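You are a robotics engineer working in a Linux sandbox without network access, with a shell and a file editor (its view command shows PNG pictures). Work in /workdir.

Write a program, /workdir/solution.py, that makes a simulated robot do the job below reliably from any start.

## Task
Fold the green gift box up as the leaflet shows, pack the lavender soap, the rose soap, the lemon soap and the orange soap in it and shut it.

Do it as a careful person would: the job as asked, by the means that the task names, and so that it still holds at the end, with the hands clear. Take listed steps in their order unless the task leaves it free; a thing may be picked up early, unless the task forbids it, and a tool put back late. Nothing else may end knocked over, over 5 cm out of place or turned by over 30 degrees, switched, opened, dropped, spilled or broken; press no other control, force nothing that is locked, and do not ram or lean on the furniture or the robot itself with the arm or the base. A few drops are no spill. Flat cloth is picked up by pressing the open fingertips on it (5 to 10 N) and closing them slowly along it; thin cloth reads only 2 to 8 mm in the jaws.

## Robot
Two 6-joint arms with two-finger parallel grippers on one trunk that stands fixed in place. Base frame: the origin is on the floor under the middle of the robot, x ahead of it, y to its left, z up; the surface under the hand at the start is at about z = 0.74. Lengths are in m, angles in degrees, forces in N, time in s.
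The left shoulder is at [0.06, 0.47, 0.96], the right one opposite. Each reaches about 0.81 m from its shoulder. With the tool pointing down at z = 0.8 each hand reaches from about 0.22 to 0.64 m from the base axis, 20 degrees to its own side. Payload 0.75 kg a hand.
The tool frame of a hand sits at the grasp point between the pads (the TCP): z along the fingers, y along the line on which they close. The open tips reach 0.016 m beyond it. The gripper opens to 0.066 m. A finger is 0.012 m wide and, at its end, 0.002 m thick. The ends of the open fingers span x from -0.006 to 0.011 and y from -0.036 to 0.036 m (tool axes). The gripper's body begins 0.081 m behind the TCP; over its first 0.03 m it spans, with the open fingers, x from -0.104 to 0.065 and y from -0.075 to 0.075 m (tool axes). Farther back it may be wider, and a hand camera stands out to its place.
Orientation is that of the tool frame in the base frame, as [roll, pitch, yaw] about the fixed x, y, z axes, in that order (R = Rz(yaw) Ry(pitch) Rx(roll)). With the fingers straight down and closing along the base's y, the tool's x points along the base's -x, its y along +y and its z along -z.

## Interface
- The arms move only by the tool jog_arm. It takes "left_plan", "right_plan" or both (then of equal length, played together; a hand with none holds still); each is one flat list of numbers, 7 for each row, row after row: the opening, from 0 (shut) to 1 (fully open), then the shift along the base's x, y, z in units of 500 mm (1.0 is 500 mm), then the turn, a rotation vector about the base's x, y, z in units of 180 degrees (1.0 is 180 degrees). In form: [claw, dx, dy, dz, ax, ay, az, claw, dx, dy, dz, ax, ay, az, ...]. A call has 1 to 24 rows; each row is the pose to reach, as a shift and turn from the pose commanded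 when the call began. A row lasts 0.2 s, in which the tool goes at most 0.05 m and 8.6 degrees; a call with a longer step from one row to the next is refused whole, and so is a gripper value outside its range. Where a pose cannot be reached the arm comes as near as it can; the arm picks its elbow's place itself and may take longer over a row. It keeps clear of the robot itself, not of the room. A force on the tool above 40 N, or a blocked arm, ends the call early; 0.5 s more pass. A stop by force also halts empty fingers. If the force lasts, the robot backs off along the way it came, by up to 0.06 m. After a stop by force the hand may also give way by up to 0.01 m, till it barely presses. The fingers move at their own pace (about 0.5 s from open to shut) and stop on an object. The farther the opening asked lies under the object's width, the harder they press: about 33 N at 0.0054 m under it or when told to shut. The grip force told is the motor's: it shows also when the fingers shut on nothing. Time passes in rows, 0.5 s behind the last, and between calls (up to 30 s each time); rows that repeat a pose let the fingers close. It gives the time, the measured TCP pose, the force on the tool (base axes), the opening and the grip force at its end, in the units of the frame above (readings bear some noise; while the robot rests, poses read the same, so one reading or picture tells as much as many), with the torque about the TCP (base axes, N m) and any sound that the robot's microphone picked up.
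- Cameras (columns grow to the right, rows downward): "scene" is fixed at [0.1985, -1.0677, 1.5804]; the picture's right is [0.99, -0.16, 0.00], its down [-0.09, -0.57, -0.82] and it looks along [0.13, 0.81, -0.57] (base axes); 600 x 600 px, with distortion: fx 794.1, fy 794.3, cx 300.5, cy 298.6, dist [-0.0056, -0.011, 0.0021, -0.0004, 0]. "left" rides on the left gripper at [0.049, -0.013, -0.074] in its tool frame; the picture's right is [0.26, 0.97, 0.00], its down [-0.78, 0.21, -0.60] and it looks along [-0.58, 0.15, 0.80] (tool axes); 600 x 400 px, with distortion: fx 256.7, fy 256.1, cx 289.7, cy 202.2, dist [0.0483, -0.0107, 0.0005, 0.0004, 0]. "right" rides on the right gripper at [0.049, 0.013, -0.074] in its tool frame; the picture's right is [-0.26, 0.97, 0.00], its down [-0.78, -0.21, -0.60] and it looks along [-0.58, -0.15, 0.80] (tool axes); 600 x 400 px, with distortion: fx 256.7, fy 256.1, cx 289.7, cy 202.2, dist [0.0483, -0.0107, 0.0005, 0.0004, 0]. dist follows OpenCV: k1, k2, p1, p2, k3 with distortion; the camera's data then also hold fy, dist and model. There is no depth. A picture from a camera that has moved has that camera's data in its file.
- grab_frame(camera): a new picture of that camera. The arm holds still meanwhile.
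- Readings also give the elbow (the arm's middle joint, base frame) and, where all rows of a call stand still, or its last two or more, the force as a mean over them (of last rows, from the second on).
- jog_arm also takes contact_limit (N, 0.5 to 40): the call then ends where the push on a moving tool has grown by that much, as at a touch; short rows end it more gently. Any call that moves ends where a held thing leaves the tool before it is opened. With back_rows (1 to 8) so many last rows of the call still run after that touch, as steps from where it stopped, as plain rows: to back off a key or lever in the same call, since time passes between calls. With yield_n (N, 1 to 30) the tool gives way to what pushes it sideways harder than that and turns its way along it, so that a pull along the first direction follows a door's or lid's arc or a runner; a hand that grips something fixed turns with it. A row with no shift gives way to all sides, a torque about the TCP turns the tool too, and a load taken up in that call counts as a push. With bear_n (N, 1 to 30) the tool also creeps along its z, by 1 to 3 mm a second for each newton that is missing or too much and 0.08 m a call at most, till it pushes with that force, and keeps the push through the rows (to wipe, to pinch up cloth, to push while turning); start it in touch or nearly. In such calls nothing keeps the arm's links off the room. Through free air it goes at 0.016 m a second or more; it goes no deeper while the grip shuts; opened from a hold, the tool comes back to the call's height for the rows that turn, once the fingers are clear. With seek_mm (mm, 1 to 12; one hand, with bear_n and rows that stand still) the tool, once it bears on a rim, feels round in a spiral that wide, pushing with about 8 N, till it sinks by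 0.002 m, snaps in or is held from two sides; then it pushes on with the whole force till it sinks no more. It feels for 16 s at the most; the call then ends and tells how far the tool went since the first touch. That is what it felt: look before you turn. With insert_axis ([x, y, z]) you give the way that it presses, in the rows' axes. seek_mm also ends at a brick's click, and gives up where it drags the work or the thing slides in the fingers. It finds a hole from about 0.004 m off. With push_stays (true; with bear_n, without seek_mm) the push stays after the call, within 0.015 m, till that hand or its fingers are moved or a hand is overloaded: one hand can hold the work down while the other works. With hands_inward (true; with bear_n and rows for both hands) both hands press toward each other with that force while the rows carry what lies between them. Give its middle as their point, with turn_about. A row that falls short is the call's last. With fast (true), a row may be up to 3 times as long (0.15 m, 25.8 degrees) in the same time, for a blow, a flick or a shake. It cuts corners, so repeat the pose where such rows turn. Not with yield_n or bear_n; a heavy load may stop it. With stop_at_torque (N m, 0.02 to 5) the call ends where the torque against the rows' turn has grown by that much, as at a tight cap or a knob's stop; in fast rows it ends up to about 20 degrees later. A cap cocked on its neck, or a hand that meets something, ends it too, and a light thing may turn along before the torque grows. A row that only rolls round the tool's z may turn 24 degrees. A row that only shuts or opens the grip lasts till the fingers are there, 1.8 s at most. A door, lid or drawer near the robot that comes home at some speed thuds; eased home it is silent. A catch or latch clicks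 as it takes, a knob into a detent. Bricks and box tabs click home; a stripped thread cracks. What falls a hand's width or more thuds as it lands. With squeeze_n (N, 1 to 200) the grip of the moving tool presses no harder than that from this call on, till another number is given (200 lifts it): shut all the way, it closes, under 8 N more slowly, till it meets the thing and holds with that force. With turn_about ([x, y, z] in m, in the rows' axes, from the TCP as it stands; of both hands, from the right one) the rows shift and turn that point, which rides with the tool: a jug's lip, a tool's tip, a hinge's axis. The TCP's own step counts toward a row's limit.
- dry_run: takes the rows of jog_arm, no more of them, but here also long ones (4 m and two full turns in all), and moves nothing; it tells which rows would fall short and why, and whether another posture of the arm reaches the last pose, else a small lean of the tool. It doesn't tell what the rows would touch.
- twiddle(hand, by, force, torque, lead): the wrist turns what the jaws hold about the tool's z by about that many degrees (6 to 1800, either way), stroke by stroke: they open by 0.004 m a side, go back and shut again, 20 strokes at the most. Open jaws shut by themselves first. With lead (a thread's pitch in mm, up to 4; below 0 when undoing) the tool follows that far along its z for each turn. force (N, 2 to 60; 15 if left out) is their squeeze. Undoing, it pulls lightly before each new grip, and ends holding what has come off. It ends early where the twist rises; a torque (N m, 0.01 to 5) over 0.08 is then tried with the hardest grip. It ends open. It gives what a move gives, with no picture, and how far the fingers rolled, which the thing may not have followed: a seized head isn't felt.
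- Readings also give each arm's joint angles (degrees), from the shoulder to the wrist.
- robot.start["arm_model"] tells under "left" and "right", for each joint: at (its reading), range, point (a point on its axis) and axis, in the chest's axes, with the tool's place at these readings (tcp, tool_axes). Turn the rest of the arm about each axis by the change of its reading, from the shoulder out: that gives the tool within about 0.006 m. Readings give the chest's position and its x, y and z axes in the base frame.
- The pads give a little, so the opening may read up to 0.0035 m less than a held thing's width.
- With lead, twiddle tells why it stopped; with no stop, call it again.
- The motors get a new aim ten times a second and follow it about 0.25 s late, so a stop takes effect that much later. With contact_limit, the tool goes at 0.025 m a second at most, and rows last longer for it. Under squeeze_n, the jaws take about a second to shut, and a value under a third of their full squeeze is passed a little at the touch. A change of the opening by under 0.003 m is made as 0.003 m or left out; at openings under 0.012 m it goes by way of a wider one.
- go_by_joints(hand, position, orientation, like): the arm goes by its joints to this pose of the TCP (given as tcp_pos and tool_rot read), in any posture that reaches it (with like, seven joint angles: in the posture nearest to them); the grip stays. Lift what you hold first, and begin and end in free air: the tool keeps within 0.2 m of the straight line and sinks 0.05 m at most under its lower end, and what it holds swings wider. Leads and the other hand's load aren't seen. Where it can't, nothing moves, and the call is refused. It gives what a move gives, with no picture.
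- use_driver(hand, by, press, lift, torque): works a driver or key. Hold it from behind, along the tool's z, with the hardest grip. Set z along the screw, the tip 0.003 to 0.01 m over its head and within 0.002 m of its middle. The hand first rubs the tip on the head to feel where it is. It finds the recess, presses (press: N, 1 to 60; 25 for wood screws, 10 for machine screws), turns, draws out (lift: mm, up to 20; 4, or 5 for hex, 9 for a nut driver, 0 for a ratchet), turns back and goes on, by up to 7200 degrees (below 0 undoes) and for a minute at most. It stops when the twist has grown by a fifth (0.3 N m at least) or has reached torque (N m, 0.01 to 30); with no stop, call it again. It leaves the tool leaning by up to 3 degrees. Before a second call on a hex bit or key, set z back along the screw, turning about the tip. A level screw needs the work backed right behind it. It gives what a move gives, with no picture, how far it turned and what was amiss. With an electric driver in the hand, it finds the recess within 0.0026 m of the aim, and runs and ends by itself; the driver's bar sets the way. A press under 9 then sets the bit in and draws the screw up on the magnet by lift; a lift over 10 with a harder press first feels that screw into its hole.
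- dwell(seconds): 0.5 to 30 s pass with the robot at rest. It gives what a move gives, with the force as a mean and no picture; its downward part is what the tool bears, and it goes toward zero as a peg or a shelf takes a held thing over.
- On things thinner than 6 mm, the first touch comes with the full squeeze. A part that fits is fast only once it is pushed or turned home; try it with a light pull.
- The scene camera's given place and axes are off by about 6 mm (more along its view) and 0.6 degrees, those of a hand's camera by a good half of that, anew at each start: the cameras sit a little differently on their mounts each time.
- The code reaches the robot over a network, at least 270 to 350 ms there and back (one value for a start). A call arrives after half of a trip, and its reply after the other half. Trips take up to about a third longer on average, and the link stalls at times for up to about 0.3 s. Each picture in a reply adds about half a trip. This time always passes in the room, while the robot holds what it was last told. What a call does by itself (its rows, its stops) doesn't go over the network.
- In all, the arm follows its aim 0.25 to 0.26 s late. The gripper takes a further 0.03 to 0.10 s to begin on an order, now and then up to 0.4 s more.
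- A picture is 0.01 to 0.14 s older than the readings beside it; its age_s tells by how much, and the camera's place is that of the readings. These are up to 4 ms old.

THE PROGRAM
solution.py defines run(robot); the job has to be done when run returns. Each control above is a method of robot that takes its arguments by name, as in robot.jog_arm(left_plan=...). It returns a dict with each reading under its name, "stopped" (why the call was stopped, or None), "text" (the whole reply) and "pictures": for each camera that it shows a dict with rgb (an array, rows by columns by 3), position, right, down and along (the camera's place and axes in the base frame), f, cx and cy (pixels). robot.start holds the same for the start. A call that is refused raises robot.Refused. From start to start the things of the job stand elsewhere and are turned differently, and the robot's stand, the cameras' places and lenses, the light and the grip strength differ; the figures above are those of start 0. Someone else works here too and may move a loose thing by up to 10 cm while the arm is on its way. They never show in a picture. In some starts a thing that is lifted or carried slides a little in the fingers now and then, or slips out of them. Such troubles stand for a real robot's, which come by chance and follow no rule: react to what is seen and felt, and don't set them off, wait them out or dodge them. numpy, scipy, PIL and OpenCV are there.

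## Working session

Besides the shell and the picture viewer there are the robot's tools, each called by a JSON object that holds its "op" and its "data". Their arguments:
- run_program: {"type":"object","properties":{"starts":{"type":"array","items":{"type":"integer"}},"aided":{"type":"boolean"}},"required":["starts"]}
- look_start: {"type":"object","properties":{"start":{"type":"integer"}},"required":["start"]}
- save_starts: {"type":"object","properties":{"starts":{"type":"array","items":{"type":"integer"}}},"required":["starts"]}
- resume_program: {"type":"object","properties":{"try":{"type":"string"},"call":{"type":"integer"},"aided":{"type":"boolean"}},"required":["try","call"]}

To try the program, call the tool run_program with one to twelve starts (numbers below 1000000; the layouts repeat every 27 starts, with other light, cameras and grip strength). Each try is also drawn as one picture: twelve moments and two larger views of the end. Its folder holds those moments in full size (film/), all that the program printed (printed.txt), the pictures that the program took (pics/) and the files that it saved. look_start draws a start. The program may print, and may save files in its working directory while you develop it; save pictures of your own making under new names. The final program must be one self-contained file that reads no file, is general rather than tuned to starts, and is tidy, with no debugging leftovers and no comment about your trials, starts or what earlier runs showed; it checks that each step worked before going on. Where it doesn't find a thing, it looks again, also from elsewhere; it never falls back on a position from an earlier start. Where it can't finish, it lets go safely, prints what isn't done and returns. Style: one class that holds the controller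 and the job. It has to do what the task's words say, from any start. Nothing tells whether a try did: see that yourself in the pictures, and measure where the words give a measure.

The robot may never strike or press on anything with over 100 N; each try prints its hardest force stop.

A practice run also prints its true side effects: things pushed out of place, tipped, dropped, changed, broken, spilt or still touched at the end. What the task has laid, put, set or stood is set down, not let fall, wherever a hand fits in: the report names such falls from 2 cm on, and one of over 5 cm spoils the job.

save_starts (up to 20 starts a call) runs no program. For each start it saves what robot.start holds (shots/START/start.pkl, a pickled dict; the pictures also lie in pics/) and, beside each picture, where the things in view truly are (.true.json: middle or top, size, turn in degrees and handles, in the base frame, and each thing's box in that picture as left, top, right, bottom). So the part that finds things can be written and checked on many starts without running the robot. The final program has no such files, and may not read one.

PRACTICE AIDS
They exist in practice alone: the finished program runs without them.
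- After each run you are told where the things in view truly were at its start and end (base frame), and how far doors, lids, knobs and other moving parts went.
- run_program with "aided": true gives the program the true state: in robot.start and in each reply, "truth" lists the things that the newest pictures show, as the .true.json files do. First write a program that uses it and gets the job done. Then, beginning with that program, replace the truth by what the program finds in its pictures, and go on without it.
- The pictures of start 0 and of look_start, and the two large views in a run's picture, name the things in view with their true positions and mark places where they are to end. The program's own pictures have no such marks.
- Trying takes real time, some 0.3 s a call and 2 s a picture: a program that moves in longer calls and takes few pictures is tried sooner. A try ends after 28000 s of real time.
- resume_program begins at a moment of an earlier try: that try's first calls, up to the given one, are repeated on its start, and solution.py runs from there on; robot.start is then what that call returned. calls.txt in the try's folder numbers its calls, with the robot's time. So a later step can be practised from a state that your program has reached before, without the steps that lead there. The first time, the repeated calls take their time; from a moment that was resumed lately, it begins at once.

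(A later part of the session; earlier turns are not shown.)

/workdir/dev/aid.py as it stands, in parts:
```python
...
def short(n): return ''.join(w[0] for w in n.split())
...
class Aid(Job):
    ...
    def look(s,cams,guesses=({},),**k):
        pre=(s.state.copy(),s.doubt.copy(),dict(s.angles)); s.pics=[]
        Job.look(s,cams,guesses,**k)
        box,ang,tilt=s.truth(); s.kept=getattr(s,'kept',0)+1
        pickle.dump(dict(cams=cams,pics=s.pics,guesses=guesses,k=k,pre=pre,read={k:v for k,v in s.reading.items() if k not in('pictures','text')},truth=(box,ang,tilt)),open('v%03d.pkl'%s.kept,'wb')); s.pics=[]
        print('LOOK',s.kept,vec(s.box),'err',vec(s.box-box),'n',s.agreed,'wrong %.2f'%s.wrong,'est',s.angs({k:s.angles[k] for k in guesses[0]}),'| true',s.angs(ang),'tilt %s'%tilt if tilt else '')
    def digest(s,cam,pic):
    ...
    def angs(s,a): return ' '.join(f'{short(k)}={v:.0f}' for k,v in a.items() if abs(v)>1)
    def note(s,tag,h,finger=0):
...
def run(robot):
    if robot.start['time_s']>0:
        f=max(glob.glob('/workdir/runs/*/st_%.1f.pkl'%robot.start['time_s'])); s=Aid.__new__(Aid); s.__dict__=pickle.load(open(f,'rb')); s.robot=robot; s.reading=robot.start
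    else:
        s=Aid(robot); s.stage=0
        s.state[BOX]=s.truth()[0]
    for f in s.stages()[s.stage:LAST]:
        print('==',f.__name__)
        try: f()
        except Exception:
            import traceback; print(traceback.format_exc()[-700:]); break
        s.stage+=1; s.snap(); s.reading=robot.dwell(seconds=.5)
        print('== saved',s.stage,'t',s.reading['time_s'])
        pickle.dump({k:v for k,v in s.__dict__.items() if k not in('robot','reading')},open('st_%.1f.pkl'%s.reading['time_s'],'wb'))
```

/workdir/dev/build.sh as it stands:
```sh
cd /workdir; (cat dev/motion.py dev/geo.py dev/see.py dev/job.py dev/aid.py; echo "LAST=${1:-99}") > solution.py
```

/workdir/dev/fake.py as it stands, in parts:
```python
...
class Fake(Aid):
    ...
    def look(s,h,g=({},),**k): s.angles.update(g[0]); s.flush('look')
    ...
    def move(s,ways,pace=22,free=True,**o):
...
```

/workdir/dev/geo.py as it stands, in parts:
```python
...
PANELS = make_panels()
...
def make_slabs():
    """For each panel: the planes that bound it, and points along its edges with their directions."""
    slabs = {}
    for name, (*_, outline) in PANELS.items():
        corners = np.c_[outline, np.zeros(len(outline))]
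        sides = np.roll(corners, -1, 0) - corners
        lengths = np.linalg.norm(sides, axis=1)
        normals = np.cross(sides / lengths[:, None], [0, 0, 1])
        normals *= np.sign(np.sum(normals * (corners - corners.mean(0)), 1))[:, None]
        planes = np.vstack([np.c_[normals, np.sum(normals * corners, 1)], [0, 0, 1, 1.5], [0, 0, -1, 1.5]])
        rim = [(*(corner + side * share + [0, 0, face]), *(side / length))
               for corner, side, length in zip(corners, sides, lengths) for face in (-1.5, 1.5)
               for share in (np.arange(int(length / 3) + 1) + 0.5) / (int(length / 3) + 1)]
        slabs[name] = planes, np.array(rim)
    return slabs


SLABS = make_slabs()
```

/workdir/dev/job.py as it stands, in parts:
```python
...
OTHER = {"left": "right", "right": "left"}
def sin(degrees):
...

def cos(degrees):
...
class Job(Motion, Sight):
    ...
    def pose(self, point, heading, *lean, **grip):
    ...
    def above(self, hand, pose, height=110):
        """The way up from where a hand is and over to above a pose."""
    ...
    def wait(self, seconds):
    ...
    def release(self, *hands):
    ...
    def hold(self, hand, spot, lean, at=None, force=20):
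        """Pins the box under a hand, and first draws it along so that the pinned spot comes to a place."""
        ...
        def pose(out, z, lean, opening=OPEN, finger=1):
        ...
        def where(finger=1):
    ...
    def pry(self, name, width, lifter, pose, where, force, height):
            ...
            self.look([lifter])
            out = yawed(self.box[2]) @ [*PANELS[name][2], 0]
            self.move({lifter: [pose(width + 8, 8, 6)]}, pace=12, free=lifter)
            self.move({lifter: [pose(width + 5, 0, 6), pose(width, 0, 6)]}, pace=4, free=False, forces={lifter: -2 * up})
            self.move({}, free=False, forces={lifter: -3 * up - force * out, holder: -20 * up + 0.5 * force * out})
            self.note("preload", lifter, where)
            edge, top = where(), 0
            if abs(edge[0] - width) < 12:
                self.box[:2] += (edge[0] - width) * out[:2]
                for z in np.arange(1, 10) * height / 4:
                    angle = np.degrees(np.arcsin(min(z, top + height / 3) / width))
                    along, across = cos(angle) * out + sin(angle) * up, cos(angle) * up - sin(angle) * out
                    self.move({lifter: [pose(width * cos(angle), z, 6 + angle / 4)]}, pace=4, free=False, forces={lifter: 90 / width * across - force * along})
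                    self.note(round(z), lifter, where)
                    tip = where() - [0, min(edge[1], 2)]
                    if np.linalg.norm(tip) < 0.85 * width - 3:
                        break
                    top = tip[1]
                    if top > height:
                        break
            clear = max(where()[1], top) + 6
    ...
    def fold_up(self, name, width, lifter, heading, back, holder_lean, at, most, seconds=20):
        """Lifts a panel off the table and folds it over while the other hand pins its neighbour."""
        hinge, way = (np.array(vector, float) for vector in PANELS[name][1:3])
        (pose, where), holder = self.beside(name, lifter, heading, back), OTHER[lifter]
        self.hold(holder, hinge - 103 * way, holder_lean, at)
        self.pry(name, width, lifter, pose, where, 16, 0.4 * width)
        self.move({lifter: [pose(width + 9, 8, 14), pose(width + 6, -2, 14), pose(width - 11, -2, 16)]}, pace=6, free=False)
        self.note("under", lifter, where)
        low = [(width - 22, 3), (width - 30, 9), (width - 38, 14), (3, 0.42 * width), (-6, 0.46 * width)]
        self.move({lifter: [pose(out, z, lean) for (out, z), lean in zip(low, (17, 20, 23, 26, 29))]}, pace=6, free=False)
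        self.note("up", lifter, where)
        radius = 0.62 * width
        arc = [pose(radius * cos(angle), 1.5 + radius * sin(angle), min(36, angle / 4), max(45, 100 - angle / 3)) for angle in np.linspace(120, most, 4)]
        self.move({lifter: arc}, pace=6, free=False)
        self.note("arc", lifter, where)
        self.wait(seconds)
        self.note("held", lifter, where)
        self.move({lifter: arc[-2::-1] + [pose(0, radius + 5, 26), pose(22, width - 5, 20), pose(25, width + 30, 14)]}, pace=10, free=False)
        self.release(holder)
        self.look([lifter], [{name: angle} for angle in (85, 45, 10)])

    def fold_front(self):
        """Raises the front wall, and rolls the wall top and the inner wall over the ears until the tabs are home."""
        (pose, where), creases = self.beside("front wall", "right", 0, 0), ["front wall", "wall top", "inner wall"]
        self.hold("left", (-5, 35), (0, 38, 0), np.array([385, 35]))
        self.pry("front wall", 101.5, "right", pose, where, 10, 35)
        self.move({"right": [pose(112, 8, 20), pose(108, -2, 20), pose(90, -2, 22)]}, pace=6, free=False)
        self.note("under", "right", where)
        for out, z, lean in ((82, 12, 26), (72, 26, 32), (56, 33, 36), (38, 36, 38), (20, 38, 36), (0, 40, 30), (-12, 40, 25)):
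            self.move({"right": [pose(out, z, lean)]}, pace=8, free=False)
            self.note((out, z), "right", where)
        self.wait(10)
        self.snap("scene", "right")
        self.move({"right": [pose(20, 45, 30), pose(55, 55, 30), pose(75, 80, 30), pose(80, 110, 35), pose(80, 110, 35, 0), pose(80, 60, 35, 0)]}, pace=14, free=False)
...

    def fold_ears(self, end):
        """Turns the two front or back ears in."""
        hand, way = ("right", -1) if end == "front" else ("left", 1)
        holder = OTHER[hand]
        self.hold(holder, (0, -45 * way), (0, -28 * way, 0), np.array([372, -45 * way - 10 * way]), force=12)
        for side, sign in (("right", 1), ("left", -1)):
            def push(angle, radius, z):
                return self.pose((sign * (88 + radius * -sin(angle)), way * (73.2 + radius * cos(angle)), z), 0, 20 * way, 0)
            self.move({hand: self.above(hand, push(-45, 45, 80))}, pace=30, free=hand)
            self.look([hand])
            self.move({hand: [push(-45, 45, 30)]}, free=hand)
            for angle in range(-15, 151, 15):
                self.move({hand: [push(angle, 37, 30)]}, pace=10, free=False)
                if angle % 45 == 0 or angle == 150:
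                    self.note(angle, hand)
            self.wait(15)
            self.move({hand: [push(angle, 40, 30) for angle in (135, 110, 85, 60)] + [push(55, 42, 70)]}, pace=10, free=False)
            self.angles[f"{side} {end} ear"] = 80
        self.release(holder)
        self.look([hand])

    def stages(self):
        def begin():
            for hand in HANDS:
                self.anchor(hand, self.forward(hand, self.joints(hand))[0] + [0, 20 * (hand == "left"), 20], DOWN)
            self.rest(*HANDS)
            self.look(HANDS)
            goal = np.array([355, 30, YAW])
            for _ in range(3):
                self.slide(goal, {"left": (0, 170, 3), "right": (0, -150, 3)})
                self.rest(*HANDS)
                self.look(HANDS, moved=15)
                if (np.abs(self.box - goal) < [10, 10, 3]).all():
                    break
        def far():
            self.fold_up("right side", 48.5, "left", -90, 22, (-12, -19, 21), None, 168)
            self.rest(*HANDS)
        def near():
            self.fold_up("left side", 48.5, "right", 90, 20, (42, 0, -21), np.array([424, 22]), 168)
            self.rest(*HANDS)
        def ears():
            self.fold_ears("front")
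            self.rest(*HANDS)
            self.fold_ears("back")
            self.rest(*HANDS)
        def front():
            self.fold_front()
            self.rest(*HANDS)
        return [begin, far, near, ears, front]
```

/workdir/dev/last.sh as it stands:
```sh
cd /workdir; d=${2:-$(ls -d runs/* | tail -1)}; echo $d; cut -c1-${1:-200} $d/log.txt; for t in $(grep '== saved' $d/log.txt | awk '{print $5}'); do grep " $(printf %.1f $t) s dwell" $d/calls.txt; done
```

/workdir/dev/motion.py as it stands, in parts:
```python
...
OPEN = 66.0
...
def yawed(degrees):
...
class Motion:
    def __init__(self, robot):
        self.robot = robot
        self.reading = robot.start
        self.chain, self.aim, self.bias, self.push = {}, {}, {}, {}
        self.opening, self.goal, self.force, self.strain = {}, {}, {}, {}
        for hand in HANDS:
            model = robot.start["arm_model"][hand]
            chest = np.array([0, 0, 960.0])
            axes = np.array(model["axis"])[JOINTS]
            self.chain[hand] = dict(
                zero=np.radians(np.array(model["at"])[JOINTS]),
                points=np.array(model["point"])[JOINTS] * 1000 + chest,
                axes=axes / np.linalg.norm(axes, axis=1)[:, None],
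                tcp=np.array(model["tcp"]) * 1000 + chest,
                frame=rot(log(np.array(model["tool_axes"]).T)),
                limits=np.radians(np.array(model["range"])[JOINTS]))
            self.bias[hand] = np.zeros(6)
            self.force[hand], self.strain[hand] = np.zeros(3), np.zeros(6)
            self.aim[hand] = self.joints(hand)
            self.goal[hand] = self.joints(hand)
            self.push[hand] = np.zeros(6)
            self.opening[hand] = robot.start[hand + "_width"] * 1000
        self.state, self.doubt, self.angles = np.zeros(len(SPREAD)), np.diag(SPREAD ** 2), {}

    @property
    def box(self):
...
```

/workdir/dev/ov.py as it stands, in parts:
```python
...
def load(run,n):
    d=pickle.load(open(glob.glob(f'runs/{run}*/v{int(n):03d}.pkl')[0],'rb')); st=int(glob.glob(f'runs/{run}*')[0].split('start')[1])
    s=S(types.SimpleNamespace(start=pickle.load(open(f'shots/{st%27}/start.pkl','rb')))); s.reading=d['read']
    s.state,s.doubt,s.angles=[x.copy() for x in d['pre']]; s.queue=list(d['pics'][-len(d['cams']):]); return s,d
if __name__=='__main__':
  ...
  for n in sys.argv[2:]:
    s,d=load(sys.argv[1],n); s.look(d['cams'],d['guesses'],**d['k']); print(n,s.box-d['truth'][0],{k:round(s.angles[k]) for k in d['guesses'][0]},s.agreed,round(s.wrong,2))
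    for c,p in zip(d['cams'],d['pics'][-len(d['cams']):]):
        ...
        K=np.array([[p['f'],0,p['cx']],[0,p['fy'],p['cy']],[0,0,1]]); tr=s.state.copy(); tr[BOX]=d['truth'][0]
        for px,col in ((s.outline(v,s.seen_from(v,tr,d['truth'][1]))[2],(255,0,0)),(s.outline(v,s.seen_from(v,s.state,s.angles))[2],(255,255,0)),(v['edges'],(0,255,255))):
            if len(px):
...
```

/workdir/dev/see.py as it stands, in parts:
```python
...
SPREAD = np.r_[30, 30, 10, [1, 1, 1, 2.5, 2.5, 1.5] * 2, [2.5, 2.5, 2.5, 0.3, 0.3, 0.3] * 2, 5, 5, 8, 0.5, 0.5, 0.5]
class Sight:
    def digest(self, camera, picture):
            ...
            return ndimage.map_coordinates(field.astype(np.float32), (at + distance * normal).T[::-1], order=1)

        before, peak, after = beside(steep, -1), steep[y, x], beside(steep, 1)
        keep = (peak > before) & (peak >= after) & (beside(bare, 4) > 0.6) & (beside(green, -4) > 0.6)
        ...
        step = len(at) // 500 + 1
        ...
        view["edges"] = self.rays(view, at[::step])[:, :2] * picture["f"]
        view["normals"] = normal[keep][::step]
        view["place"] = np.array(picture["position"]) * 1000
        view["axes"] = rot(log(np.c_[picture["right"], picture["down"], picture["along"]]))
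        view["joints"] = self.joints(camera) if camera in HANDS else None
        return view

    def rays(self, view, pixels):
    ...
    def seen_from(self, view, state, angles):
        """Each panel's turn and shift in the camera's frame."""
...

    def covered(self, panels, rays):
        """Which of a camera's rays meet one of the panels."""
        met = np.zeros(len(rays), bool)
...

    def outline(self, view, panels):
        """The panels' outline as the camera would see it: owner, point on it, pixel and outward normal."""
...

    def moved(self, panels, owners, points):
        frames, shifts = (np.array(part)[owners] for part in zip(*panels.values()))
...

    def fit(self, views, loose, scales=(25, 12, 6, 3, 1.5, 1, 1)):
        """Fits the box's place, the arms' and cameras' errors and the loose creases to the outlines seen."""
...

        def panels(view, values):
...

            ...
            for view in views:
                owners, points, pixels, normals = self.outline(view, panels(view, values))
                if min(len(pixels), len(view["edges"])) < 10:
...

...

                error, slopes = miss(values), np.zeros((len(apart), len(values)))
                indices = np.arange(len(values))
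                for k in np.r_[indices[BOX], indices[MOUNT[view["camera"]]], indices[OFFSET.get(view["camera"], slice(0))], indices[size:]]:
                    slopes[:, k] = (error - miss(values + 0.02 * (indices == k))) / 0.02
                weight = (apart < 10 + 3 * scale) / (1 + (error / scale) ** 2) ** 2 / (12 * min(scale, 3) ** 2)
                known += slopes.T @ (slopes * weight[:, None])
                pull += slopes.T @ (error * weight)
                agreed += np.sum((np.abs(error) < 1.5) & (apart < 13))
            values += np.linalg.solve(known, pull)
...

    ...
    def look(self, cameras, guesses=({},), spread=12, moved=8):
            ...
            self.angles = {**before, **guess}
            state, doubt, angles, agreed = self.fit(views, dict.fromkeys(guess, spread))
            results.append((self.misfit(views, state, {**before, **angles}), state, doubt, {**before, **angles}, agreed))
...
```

```bash
cd /workdir; sh dev/last.sh 150
```

```text
runs/031_start7
== far
LOOK 4 355,30,5 err 1,-1,1 n 239 wrong 0.07 est  | true  
   preload L 45,0 lag -3,3,1 H -17,2,5 dbox 0,1,-1  
   5 L 43,6 lag -4,4,2 H -12,1,5 dbox -2,2,0 rs=5 
   10 L 43,4 lag -4,5,-5 H -12,2,6 dbox -2,2,0 rs=3 
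   15 L 42,10 lag -5,5,-3 H -12,2,5 dbox -3,2,0 rs=11 
   19 L 42,9 lag -3,6,-9 H -11,1,5 dbox -3,2,1 rs=10 
   24 L 40,16 lag -5,7,-7 H -11,1,5 dbox -4,3,1 rs=18 
   29 L 39,19 lag -4,7,-10 H -11,2,5 dbox -4,3,1 rs=22 
   34 L 37,22 lag -4,7,-11 H -10,2,5 dbox -4,3,1 rs=26 
   under L 43,2 lag 5,0,4 H -10,1,5 dbox -4,3,1 rs=10 
   up L 7,25 lag 13,4,2 H -11,1,5 dbox -4,3,1 rs=64 
   arc L -19,18 lag 10,0,9 H -11,1,5 dbox -4,3,1 rs=135 rfe=-1 rbe=-1 
   held L -20,18 lag 10,-1,9 H -10,2,6 dbox -5,3,2 rs=137 rfe=-5 rbe=-5 
LOOK 5 350,30,7 err 4,-2,0 n 101 wrong 0.14 est rs=86 | true rs=82 rfe=-1 rbe=-1 
== saved 2 t 108.3
== near
LOOK 6 398,18,10 err 2,2,1 n 236 wrong 0.06 est  | true rs=81 rfe=-1 rbe=-1 
   preload R 46,1 lag 2,5,2 H 20,-2,4 F 35,20 dbox 0,0,-1 rs=81 rfe=-1 rbe=-1 
   5 R 48,7 lag 0,5,2 H 19,-1,4 F 35,16 dbox -3,0,-2 ls=8 
   10 R 48,10 lag -1,6,1 H 19,-2,5 F 33,15 dbox -3,0,-2 ls=11 
   15 R 47,15 lag -1,6,0 H 19,-2,5 F 33,15 dbox -2,0,-2 ls=17 
   19 R 45,19 lag -1,5,-1 H 19,-2,5 dbox -2,0,-2 ls=22 
   24 R 43,23 lag -1,5,-1 H 19,-2,5 dbox -2,0,-2 ls=29 
   under R 45,2 lag -7,6,3 H 20,-2,5 dbox 0,0,-2 ls=9 
   up R 5,20 lag -10,6,-2 H 15,-1,5 dbox 16,3,-1 ls=50 
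   arc R -26,14 lag -4,8,7 H 14,-1,5 dbox 16,3,-1 ls=134 
   held R -27,14 lag -3,9,7 H 14,0,5 dbox 17,4,-1 ls=138 lbe=-6 lfe=-6 
LOOK 7 419,25,9 err 0,1,0 n 229 wrong 0.06 est ls=85 | true ls=82 rs=81 rfe=-1 rbe=-1 
== saved 3 t 182.8
== ears
LOOK 8 387,17,9 err -2,6,0 n 123 wrong 0.22 est  | true ls=82 rs=81 rfe=-1 rbe=-1 
   0 R 88,-102,32 lag 1,1,2 H -2,47,4 dbox 2,-6,0 ls=82 rs=94 lbe=-0 rfe=10 lfe=-0 
   45 R 73,-98,40 lag 11,-5,10 H -2,47,5 dbox 1,-6,0 fw=-5 wt=2 bw=1 iw=2 rs=113 rfe=15 tilt 1
   90 R 61,-74,42 lag 11,-7,12 H -2,47,4 dbox 1,-6,0 fw=-2 wt=0 iw=1 rs=120 rfe=5 
   135 R 62,-43,35 lag 2,-1,5 H -2,47,4 dbox 2,-5,0 fw=0 bw=0 rs=135 rfe=-1 
   150 R 69,-36,32 lag 1,0,2 H -2,47,4 dbox 2,-5,0 rs=132 
LOOK 9 387,15,10 err -3,3,1 n 220 wrong 0.04 est  | true ls=82 rs=82 rbe=-1 
   0 R -89,-105,31 lag 0,2,1 H -2,47,4 dbox 2,-4,-1 ls=92 rs=82 rfe=0 lfe=9 
   45 R -70,-96,29 lag -6,0,-1 H -2,47,5 dbox 3,-4,0 ls=121 fw=-7 wt=2 bw=2 iw=4 lbe=-2 lfe=14 tilt 2
   90 R -69,-63,30 lag -2,3,0 H -3,47,4 dbox 10,-3,5 ls=129 fw=1 wt=1 bw=0 iw=1 lfe=-1 
   135 R -76,-37,30 lag 0,2,0 H -3,47,4 dbox 10,-3,5 ls=120 
   150 R -84,-32,27 lag -1,1,-3 H -3,47,4 dbox 10,-3,5 ls=109 
LOOK 10 396,17,14 err -2,2,0 n 198 wrong 0.06 est  | true ls=82 rs=81 lbe=-1 rbe=-1 lfe=1 
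LOOK 11 371,-8,12 err -1,5,1 n 168 wrong 0.10 est  | true ls=82 rs=81 lbe=-1 rbe=-1 lfe=1 
   0 L 88,116,31 lag 2,0,1 H -4,-42,4 dbox 0,-5,-1 ls=82 fw=0 rs=90 rbe=9 lfe=1 
   45 L 72,108,35 lag 11,4,5 H -4,-42,5 dbox 0,-4,-1 fw=1 bw=-5 rs=110 rbe=16 tilt 1
   90 L 58,79,34 lag 7,0,4 H -4,-43,4 dbox 0,-5,-1 bw=0 rs=136 rfe=-2 rbe=-1 
   135 L 65,52,31 lag 3,0,1 H -4,-43,4 dbox -1,-5,0 rs=134 rfe=-1 rbe=0 
   150 L 73,47,31 lag 4,1,1 H -4,-43,4 dbox -1,-5,0 rs=124 rbe=1 
LOOK 12 370,-5,12 err -1,7,1 n 377 wrong 0.01 est  | true ls=82 rs=82 lbe=-1 rbe=1 lfe=1 
   0 L -90,116,29 lag -1,0,-1 H -3,-43,4 dbox 0,-7,-1 ls=94 fw=0 rs=82 lbe=11 rfe=0 
   45 L -79,106,28 lag -8,1,-2 H -4,-42,4 dbox 4,-9,-3 ls=109 fw=1 bw=-4 lbe=15 tilt 1
   90 L -86,77,29 lag -11,-1,-1 H -5,-42,4 dbox 14,-12,-8 ls=112 bw=-5 lfe=0 tilt 1
   135 L -84,50,30 lag -1,-1,0 H -6,-42,3 dbox 15,-13,-8 ls=114 bw=0 lbe=2 
   150 L -91,45,29 lag -2,0,-1 H -6,-42,3 dbox 15,-13,-8 ls=103 
LOOK 13 386,-9,5 err 0,7,1 n 359 wrong 0.02 est  | true ls=82 rs=82 lbe=4 rbe=1 
== saved 4 t 372.0
== front
LOOK 14 388,-6,5 err -2,4,0 n 338 wrong 0.06 est  | true ls=82 rs=81 lbe=4 rbe=1 
   preload R 98,0 lag 1,4,0 H -7,40,4 dbox 2,-3,0 ls=82 lbe=4 
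   9 R 100,11 lag 3,1,2 H -7,40,4 dbox 2,-7,0 fw=2 wt=5 iw=5 
   18 R 97,21 lag 3,3,4 H -7,40,4 dbox 2,-7,0 wt=12 iw=11 
   26 R 93,29 lag 2,5,3 H -7,40,4 dbox 2,-7,0 wt=18 iw=14 
   35 R 90,33 lag 0,5,-1 H -7,40,4 dbox 2,-7,0 wt=24 
   44 R 83,43 lag -4,8,0 H -7,40,4 dbox 2,-7,0 fw=0 wt=9 iw=-1 
   under R 99,1 lag 4,-9,3 H -6,40,3 dbox 2,-8,0  
   (82, 12) R 90,10 lag 2,-8,-3 H -6,40,4 dbox 2,-8,0 fw=2 wt=18 iw=5 
   (72, 26) R 76,22 lag 1,-4,-4 H -7,40,4 dbox 2,-8,0 wt=31 iw=12 
   (56, 33) R 61,30 lag 0,-5,-3 H -7,40,4 dbox 2,-8,0 wt=56 
   (38, 36) R 43,33 lag 0,-5,-3 H -7,40,4 dbox 2,-8,0 wt=94 iw=11 
   (20, 38) R 23,36 lag 2,-3,-2 H -7,40,4 dbox 2,-8,0 wt=120 iw=9 
   (0, 40) R 0,39 lag 0,0,-1 H -6,40,4 dbox 2,-7,0 fw=1 wt=69 iw=0 
   (-12, 40) R -13,39 lag -1,0,-1 H -7,40,3 dbox 2,-7,0 wt=64 
   out R 80,59 lag -1,0,-1 H -7,40,4 dbox 2,-7,0  
   50 R 54,63 lag -1,0,-1 H -7,39,4 dbox 2,-7,0  
   65 R 34,76 lag -1,1,0 H -7,39,4 dbox 2,-7,0  
   80 R 14,81 lag -3,0,-2 H -7,39,4 dbox 2,-7,0  
   (5, 4, 4) R -3,89 lag -1,1,-1 H -7,40,4 dbox 2,-7,0  
   (30, 49, 49) R -19,84 lag -1,0,-1 H -7,40,4 dbox 2,-7,0  
   (55, 49, 49) R -31,72 lag -1,0,0 H -7,40,4 dbox 2,-7,0  
   (75, 49, 49) R -39,58 lag 0,0,-1 H -7,40,4 dbox 2,-7,0  
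   (95, 47, 46) R -41,45 lag 1,0,0 H -7,40,4 dbox 2,-7,0  
   (115, 43, 43) R -42,32 lag 0,1,-1 H -7,40,4 dbox 2,-7,0  
   (135, 35, 34) R -34,25 lag 0,0,0 H -7,40,4 dbox 2,-7,0  
   (150, 27, 26) R -27,20 lag 0,-1,0 H -7,40,4 dbox 2,-7,0  
   (165, 18, 17) R -21,16 lag 0,0,-1 H -7,40,4 dbox 2,-7,0  
   (180, 10, 9) R -12,15 lag -1,0,-2 H -7,40,4 dbox 2,-7,0  
   ('pinch', 0.0) R -5,11 lag -2,0,-3 H -7,40,4 dbox 2,-7,0  
LOOK 15 393,7,4 err 2,17,0 n 104 wrong 0.23 est  | true ls=82 fw=1 wt=64 rs=81 lbe=4 rbe=1 
== saved 5 t 467.3
52 108.3 s dwell
80 182.8 s dwell
170 372.0 s dwell
223 467.3 s dwell
```

```bash
cd /workdir
python3 - <<'E'
s=open('dev/job.py').read()
a=s.index("    def fold_ears(self"); b=s.index("    def stages(self")
s=s[:a]+'''    def fold_ears(self, end):
        """Turns the two front or back ears in, pushing low down so that the sides stay upright."""
        hand, way, radius = ("right", -1, 46) if end == "front" else ("left", 1, 43)
        holder = OTHER[hand]
        self.hold(holder, (0, -100 * way), (0, -25 * way, 0), force=15)
        for side, sign in (("right", 1), ("left", -1)):
            def push(angle, z=None):
                share = np.clip(angle / 150, 0, 1)
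                point = (sign * (89 - radius * sin(angle)), way * (73.2 + radius * cos(angle)), z or 11 + 12 * share)
                return self.pose(point, -90 * way, sign * way * (8 - 23 * share), 18 + 8 * share, opening=OPEN - 56 * share, finger=sign * way)
            self.move({hand: self.above(hand, push(-22, 80), 80)}, pace=30, free=hand)
            self.look([hand], moved=4)
            self.move({hand: [push(-22, 60), push(-22)]}, pace=15, free=hand)
            for angle in range(0, 151, 30):
                self.move({hand: [push(angle - 15), push(angle)]}, pace=8, free=False)
                self.note(angle, hand)
            self.wait(10)
            self.move({hand: [push(angle) for angle in (130, 110, 85, 60)] + [push(55, 80)]}, pace=10, free=False)
            self.note("back", hand)
            self.angles[f"{side} {end} ear"] = 85
        self.release(holder)
        self.look([hand], moved=4)

'''+s[b:]
s=s.replace("self.box[:2] += (edge[0] - width) * out[:2]","self.box[:2] += (edge[0] + 3 - width) * out[:2]")
s=s.replace("pose(width * cos(angle), z, 6 + angle / 4)","pose(width * cos(angle) - 3, z, 6 + angle / 4)")
s=s.replace('''zip(low, (17, 20, 23, 26, 29))]}, pace=6, free=False)''','''zip(low, (17, 20, 23, 26, 29))]}, pace=6, free=False,
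                  forces={holder: yawed(self.box[2]) @ [*(4 * way), -20]})''')
s=s.replace('''        self.move({lifter: arc}, pace=6, free=False)''','''        self.move({lifter: arc}, pace=6, free=False, forces={holder: np.array([0, 0, -18.0])})''')
s=s.replace('''self.hold("left", (-5, 35), (0, 38, 0), np.array([385, 35]))''','''self.hold("left", (-5, 35), (0, 38, 0))''').replace("pose, where, 10, 35)","pose, where, 8, 35)")
open('dev/job.py','w').write(s)
s=open('dev/fake.py').read()
open('dev/fake.py','w').write(s)
E
sh dev/build.sh; python3 dev/fake.py ears 2>&1 | grep -v '{}'
```

```text
== ears
== front
```

{"op": "resume_program", "data": {"try": "runs/031_start7", "call": 80, "aided": true}}

```text
start 7: the program ran to its end; ended at 381 s after 87 calls; force stops 1, the hardest at 40 N; side effects: wr gift back is still touched; picture: runs/032_start7/film.png
truly, at the start (base frame, m): green gift box middle [0.328, 0.01, 0.741], turned -23.0 degrees; lavender soap middle [0.302, -0.336, 0.749], turned -40.0 degrees; green gift box inside top [0.329, 0.012, 0.743], turned -23.0 degrees; rose soap middle [0.541, -0.19, 0.749], turned -144.0 degrees; lemon soap middle [0.372, -0.245, 0.749], turned -47.0 degrees; orange soap middle [0.435, -0.343, 0.749], turned -50.0 degrees; green gift box left side middle [0.227, 0.054, 0.741], turned to 0.0 degrees (shut 90.0, open 0.0); green gift box front wall middle [0.288, -0.082, 0.741], turned to -0.0 degrees (shut 90.0, open 0.0); green gift box wall top middle [0.278, -0.108, 0.741], turned to -0.0 degrees (shut 90.0, open 0.0); green gift box back wall middle [0.368, 0.103, 0.741], turned to -0.0 degrees (shut 90.0, open 0.0); green gift box inner wall middle [0.267, -0.132, 0.741], turned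 to 0.0 degrees (shut 90.0, open 0.0); green gift box right side middle [0.43, -0.034, 0.741], turned to 0.0 degrees (shut 90.0, open 0.0); green gift box left back ear middle [0.267, 0.146, 0.741], turned to 0.0 degrees (shut 90.0, open 0.0); green gift box right front ear middle [0.389, -0.128, 0.741], turned to -0.0 degrees (shut 90.0, open 0.0); green gift box right back ear middle [0.47, 0.058, 0.741], turned to 0.0 degrees (shut 90.0, open 0.0); green gift box lid middle [0.406, 0.19, 0.741], turned to 0.0 degrees (shut 90.0, open 0.0)
truly, at the end (base frame, m): green gift box middle [0.479, -0.026, 0.741], turned -4.0 degrees; lavender soap middle [0.302, -0.336, 0.749], turned -40.0 degrees; green gift box inside top [0.479, -0.024, 0.743], turned -4.0 degrees; rose soap middle [0.574, -0.218, 0.749], turned -130.0 degrees; lemon soap middle [0.372, -0.245, 0.749], turned -47.0 degrees; orange soap middle [0.435, -0.343, 0.749], turned -50.0 degrees; green gift box left back ear middle [0.385, 0.081, 0.76], turned to -0.8 degrees (shut 90.0, open 0.0); green gift box inner wall middle [0.467, -0.181, 0.742], turned to 0.1 degrees (shut 90.0, open 0.0); green gift box back wall middle [0.486, 0.075, 0.741], turned to 0.0 degrees (shut 90.0, open 0.0); green gift box wall top middle [0.469, -0.154, 0.742], turned to 0.3 degrees (shut 90.0, open 0.0); green gift box front wall middle [0.471, -0.126, 0.742], turned to 0.4 degrees (shut 90.0, open 0.0); green gift box left side middle [0.377, -0.019, 0.76], turned to 51.7 degrees (shut 90.0, open 0.0); green gift box right front ear middle [0.539, -0.104, 0.773], turned to 89.1 degrees (shut 90.0, open 0.0); green gift box left lid wing middle [0.393, 0.18, 0.742], turned to 0.1 degrees (shut 90.0, open 0.0);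 green gift box left front ear middle [0.395, -0.094, 0.778], turned to 88.9 degrees (shut 90.0, open 0.0); green gift box lid middle [0.493, 0.17, 0.742], turned to -0.0 degrees (shut 90.0, open 0.0)
truly, parts that move: green gift box left side turns from 90 (shut) to 0 (open) degrees: 0 at the start, 0 to 137.6 on the way, 51.7 at the end; green gift box front wall turns from 90 (shut) to 0 (open) degrees: -0 at the start, -0 to 2.1 on the way, 0.4 at the end; green gift box wall top turns from 90 (shut) to 0 (open) degrees: -0 at the start, -0.1 to 0.3 on the way, 0.3 at the end; green gift box back wall turns from 90 (shut) to 0 (open) degrees: -0 at the start, -1.9 to 0.1 on the way, 0 at the end; green gift box inner wall turns from 90 (shut) to 0 (open) degrees: 0 at the start, 0 to 0.1 on the way, 0.1 at the end; green gift box right side turns from 90 (shut) to 0 (open) degrees: 0 at the start, 0 to 136.9 on the way, 72.9 at the end; green gift box left back ear turns from 90 (shut) to 0 (open) degrees: 0 at the start, -8 to 0 on the way, -0.8 at the end; green gift box right front ear turns from 90 (shut) to 0 (open) degrees: -0 at the start, -5 to 150.5 on the way, 89.1 at the end
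```

```bash
cd /workdir; sh dev/last.sh 150
```

```text
runs/032_start7
== ears
LOOK 8 421,23,9 err 2,0,0 n 136 wrong 0.04 est  | true ls=82 rs=81 rfe=-1 rbe=-1 
   0 R 59,-118,18 lag 1,1,1 H -1,104,4 dbox -2,0,0 ls=82 lbe=-0 rfe=1 lfe=-0 
   30 R 44,-114,18 lag 2,-1,2 H -1,104,4 dbox -2,0,0 rfe=30 
   60 R 31,-96,17 lag 2,0,0 H 0,103,4 dbox -2,0,0 rs=82 rfe=61 
   90 R 31,-74,18 lag 1,-1,0 H -1,103,4 dbox -2,0,0 rs=81 rfe=93 
   120 R 42,-51,20 lag 1,-1,-1 H -1,103,4 dbox -2,0,0 rs=77 rfe=122 
   150 R 63,-32,22 lag -1,1,-2 H -1,103,4 dbox -2,0,0 rs=71 rfe=149 
   back R 33,-99,82 lag 1,0,0 H -1,104,3 dbox -2,0,0 rfe=90 
LOOK 9 421,23,9 err 2,0,0 n 206 wrong 0.09 est  | true ls=82 rs=71 rfe=90 rbe=-1 
   0 R -53,-119,16 lag 0,1,-1 H -1,104,3 dbox -2,0,0  
   30 R -37,-113,16 lag -1,0,0 H -1,104,3 dbox -2,0,0 lfe=30 
   60 R -26,-97,16 lag -1,-1,-1 H -1,104,3 dbox -2,0,0 lfe=61 
   90 R -24,-75,17 lag 0,-1,-2 H -1,104,3 dbox -2,0,0 lfe=92 
   120 R -36,-51,19 lag 1,0,-1 H -1,104,3 dbox -2,0,0 ls=77 lfe=122 
   150 R -60,-35,23 lag -1,0,-1 H -1,104,3 dbox -2,0,0 ls=71 lfe=150 
   back R -26,-100,82 lag 0,0,1 H -1,104,3 dbox -2,0,0 lfe=90 
LOOK 10 421,21,9 err 1,-2,0 n 160 wrong 0.11 est  | true ls=71 rs=71 rfe=90 rbe=-1 lfe=90 
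LOOK 11 418,21,9 err -3,-4,0 n 77 wrong 0.30 est  | true ls=71 rs=71 rfe=90 rbe=-1 lfe=90 
   0 L 54,112,18 lag 1,-1,1 H 0,-103,4 dbox 4,3,0 rs=76 rbe=6 
   30 L 39,107,17 lag 3,0,0 H 0,-103,4 dbox 4,3,0 rs=83 rbe=42 
   60 L 28,92,17 lag 2,1,0 H 0,-103,4 dbox 4,3,0 rbe=80 
   90 L 27,70,17 lag 1,0,-1 H 0,-103,4 dbox 4,3,0 rs=80 rbe=111 
   120 L 38,49,19 lag 0,0,-1 H 0,-102,4 dbox 4,3,0 rs=77 rbe=134 
   150 L 57,32,22 lag -2,-1,-1 H -1,-103,3 dbox 4,3,0 rs=73 rbe=152 
   back L 29,95,81 lag 1,0,-1 H -1,-103,3 dbox 4,3,0 rbe=92 
LOOK 12 422,28,9 err 1,3,0 n 121 wrong 0.08 est  | true ls=71 rs=73 rfe=90 rbe=92 lfe=90 
   0 L -102,117,13 lag -9,-1,-4 H -2,-101,4 dbox 21,-11,-8 ls=13 
   30 L -107,111,10 lag -10,1,-6 H -2,-101,3 dbox 33,-11,-13 ls=14 
   60 L -107,97,13 lag -9,3,-4 H -3,-100,3 dbox 41,-12,-17 ls=35 lbe=-2 
STOP stopped in row 4 (left hand): the force on the tool passed its limit at 40 N (the readings []
   90 L -112,85,14 lag 0,0,0 H -4,-99,3 dbox 51,-14,-19 ls=40 lbe=-1 
   120 L -104,81,29 lag 3,-1,9 H -17,-76,3 dbox 55,-42,-14 ls=63 fw=2 bw=-2 tilt 2
   150 L -95,80,33 lag 4,-3,9 H -14,-69,4 dbox 34,-53,-5 ls=82 fw=1 lbe=-6 tilt 1
   back L -109,135,92 lag 5,-4,11 H -28,-66,4 dbox 63,-51,-13 ls=52 bw=-0 lbe=-1 lfe=89 
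LOOK 13 422,28,9 err -60,55,13 n 0 wrong 0.45 est  | true ls=52 rs=73 rfe=89 rbe=92 lfe=89 
== saved 4 t 334.9
== front
LOOK 14 443,-8,13 err -39,18,16 n 31 wrong 0.12 est  | true ls=52 rs=73 rfe=89 rbe=92 lfe=89 
   preload R 87,16 lag 2,15,17 H -71,81,5 dbox 40,-16,-17  
LOOK 15 475,-18,-3 err -6,8,0 n 295 wrong 0.01 est  | true ls=52 rs=73 rfe=89 rbe=92 lfe=89 
   preload R 85,19 lag 8,16,20 H -70,81,5 dbox 5,-7,-1  
LOOK 16 473,-16,-3 err -7,9,0 n 351 wrong 0.03 est  | true ls=52 rs=73 rfe=89 rbe=92 lfe=89 
   preload R 84,20 lag 7,17,21 H -70,82,4 dbox 6,-8,0  
LOOK 17 472,-16,-4 err -7,9,0 n 356 wrong 0.03 est  | true ls=52 rs=73 rfe=89 rbe=92 lfe=89 
   preload R 86,18 lag 7,15,20 H -70,82,4 dbox 7,-9,0  
Traceback (most recent call last):
  File "solution.py", line 715, in run
    try: f()
         ~^^
  File "solution.py", line 667, in front
    self.fold_front()
    ~~~~~~~~~~~~~~~^^
  File "solution.py", line 591, in fold_front
    self.pry("front wall", 101.5, "right", pose, where, 8, 35)
    ~~~~~~~~^^^^^^^^^^^^^^^^^^^^^^^^^^^^^^^^^^^^^^^^^^^^^^^^^^
  File "solution.py", line 563, in pry
    raise RuntimeError(f"the {name} does not come off the table")
RuntimeError: the front wall does not come off the table

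140 334.9 s dwell
```

```bash
cd /workdir; python3 dev/ov.py 032 9 10 11 12
```

```text
9 [1.8 0.  0.4] {} 206 0.09
10 [ 1.1 -2.3  0.3] {} 160 0.11
11 [-3.  -3.6  0. ] {} 77 0.3
12 [1.3 3.5 0.4] {} 121 0.08
```

View /workdir/dev/v.png

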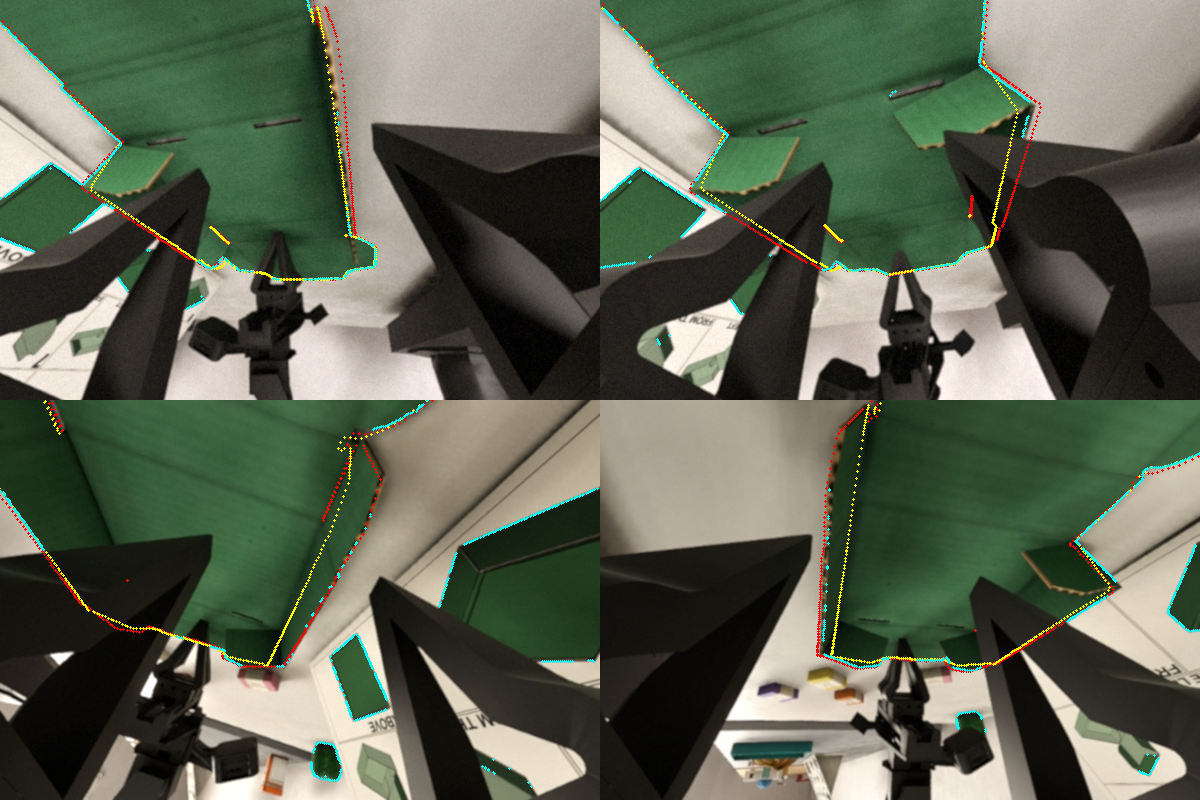

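```bash
cd /workdir; python3 - <<'E'
s=open('dev/geo.py').read()
s=s.replace('''    """For each panel: the planes that bound it, and points along its edges with their directions."""''','''    """For each panel: the planes that bound it, points along its edges with their directions, and the same for the
    middles of its cut faces."""''')
s=s.replace('''        slabs[name] = planes, np.array(rim)''','''        rim = np.array(rim)
        cuts = rim[rim[:, 2] > 0] * [1, 1, 0, 1, 1, 1]
        for other, (parent, hinge, way, _) in PANELS.items():
            if parent and name in (other, parent):
                cuts = cuts[np.abs((cuts[:, :2] - hinge) @ way) > 0.1]
        slabs[name] = planes, rim, cuts''')
open('dev/geo.py','w').write(s)

s=open('dev/see.py').read()
s=s.replace('''        view["normals"] = normal[keep][::step]
''','''        view["normals"] = normal[keep][::step]
        brown = (tint[..., 0] - 1.7 * tint[..., 2] > 0.4) & (tint[..., 0] > -0.2) & (image[..., 0] > 0.15 * np.median(light[bright]))
        brown &= ~ndimage.maximum_filter(ndimage.minimum_filter(brown, 11), 19) & ndimage.maximum_filter(green, 11)
        at = np.argwhere(brown)[:, ::-1]
        view["cuts"] = self.rays(view, at[::len(at) // 300 + 1])[:, :2] * picture["f"]
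''')
a=s.index("    def covered(self"); b=s.index("    def moved(self")
s=s[:a]+'''    def depths(self, panels, rays):
        """How far ahead each of a camera's rays meets the first panel."""
        first = np.full(len(rays), np.inf)
        for name, (frame, shift) in panels.items():
            planes = SLABS[name][0]
            normals = planes[:, :3] @ frame.T
            rate = normals @ rays.T
            depth = (planes[:, 3] + normals @ shift)[:, None] / (rate + 1e-12)
            enter, leave = np.where(rate < 0, depth, 0).max(0), np.where(rate < 0, np.inf, depth).min(0)
            first = np.minimum(first, np.where(enter < leave, enter, np.inf))
        return first

    def covered(self, panels, rays):
        return self.depths(panels, rays) < np.inf

    def lines(self, view, panels, kind):
        """The panels' outline (kind 1) or cut faces (kind 2) as a camera would see them: owner, point, pixel, normal."""
        focus = view["picture"]["f"]
        owners = np.concatenate([np.full(len(SLABS[name][kind]), k) for k, name in enumerate(panels)])
        rim = np.vstack([SLABS[name][kind] for name in panels])
        points, ways = self.moved(panels, owners, rim[:, :3]), self.moved(panels, owners, rim[:, :3] + rim[:, 3:])
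        keep = points[:, 2] > 0.45 * np.linalg.norm(points, axis=1)
        owners, rim, points, rays, ways = owners[keep], rim[keep], points[keep], (points / points[:, 2:])[keep], (ways / ways[:, 2:])[keep]
        normals = np.cross(ways - rays, [0, 0, 1])
        normals /= np.linalg.norm(normals, axis=1)[:, None] + 1e-12
        if kind == 1:
            ahead, behind = (self.covered(panels, rays + normals * sign * 0.25 / focus) for sign in (1, -1))
            normals[ahead] *= -1
            keep = ahead != behind
        else:
            keep = self.depths(panels, rays) > points[:, 2] - 2
        return owners[keep], rim[keep, :3], rays[keep, :2] * focus, normals[keep, :2]

    def matches(self, view, panels, scale):
        """Pairs the edges and cut faces in a picture with the nearest ones of the panels."""
        found = []
        for kind, seen, facing, worth in ((1, view["edges"], view["normals"], 1), (2, view["cuts"], 0 * view["cuts"], 0.4)):
            owners, points, pixels, normals = self.lines(view, panels, kind)
            if len(pixels) and len(seen):
                stretch = (15 + 2 * scale) * (kind == 1)
                apart, nearest = cKDTree(np.c_[pixels, stretch * normals]).query(np.c_[seen, stretch * facing])
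                found.append((seen, owners[nearest], points[nearest], normals[nearest],
                              worth * (apart < 10 + 3 * scale), np.full(len(seen), scale + 2.0 * (kind == 2))))
        return [np.concatenate(part) for part in zip(*found)]

'''+s[b:]
a=s.index("                owners, points, pixels, normals = self.outline"); b=s.index("                indices = np.arange(len(values))")
s=s[:a]+'''                matches = self.matches(view, panels(view, values), scale)
                if not matches:
                    continue
                seen, owners, points, normals, worth, width = matches

                def miss(trial):
                    at = self.moved(panels(view, trial), owners, points)
                    return np.sum((seen - at[:, :2] / at[:, 2:] * view["picture"]["f"]) * normals, 1)

                error, slopes = miss(values), np.zeros((len(seen), len(values)))
'''+s[b:]
s=s.replace("weight = (apart < 10 + 3 * scale) / (1 + (error / scale) ** 2) ** 2 / (12 * min(scale, 3) ** 2)","weight = worth / (1 + (error / width) ** 2) ** 2 / (12 * min(scale, 3) ** 2)")
s=s.replace("agreed += np.sum((np.abs(error) < 1.5) & (apart < 13))","agreed += np.sum((np.abs(error) < 1.5 * width) & (worth > 0))")
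s=s.replace('''            state, doubt, angles, agreed = self.fit(views, dict.fromkeys(guess, spread))''','''            loose = {name: 6 for name, angle in before.items() if angle > 3 and name not in self.locked}
            state, doubt, angles, agreed = self.fit(views, {**loose, **dict.fromkeys(guess, spread)})''')
open('dev/see.py','w').write(s)
s=open('dev/motion.py').read()
s=s.replace("        self.state, self.doubt, self.angles = np.zeros(len(SPREAD)), np.diag(SPREAD ** 2), {}\n","        self.state, self.doubt, self.angles = np.zeros(len(SPREAD)), np.diag(SPREAD ** 2), {}\n        self.locked = set()\n")
open('dev/motion.py','w').write(s)
s=open('dev/aid.py').read()
s=s.replace("s.reading=robot.start\n","s.reading=robot.start; s.locked=getattr(s,'locked',set())\n")
s=s.replace("'est',s.angs({k:s.angles[k] for k in guesses[0]}),'| true',s.angs(ang)","' '.join(f'{short(k)}={s.angles.get(k,0):.0f}/{ang.get(k,0):.0f}' for k in PANELS if k not in s.locked and max(abs(s.angles.get(k,0)),abs(ang.get(k,0)))>3)")
s=s.replace("pre=(s.state.copy(),s.doubt.copy(),dict(s.angles))","pre=(s.state.copy(),s.doubt.copy(),dict(s.angles),set(s.locked))")
open('dev/aid.py','w').write(s)
s=open('dev/ov.py').read()
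s=s.replace("s.state,s.doubt,s.angles=[x.copy() for x in d['pre']]","s.state,s.doubt,s.angles,s.locked=[x.copy() for x in (*d['pre'],set())[:4]]")
s=s.replace("s.outline(v,s.seen_from(v,tr,d['truth'][1]))[2]","s.lines(v,s.seen_from(v,tr,d['truth'][1]),1)[2]").replace("(s.outline(v,s.seen_from(v,s.state,s.angles))[2],(255,255,0)),","(s.lines(v,s.seen_from(v,s.state,s.angles),1)[2],(255,255,0)),(s.lines(v,s.seen_from(v,s.state,s.angles),2)[2],(0,0,255)),(v['cuts'],(255,0,255)),")
s=s.replace("{k:round(s.angles[k]) for k in d['guesses'][0]}","' '.join(f\"{k}={v:.0f}/{d['truth'][1].get(k,0):.0f}\" for k,v in s.angles.items())")
open('dev/ov.py','w').write(s)
E
time python3 dev/ov.py 032 9 10 11 12
```

```text
9 [0.7 1.  0.3] right side=76/71 left side=83/82 right front ear=89/90 478 0.09
10 [1.1 1.1 0.4] right side=72/71 left side=75/71 right front ear=89/90 left front ear=92/90 495 0.1
11 [-0.3  0.9 -0. ] right side=72/71 left side=78/71 right front ear=85/90 left front ear=85/90 386 0.24
12 [-0.7  4.   0.4] right side=75/73 left side=73/71 right front ear=87/90 left front ear=88/90 right back ear=91/92 497 0.03
real	0m1.891s
user	0m2.026s
sys	0m0.064s
```

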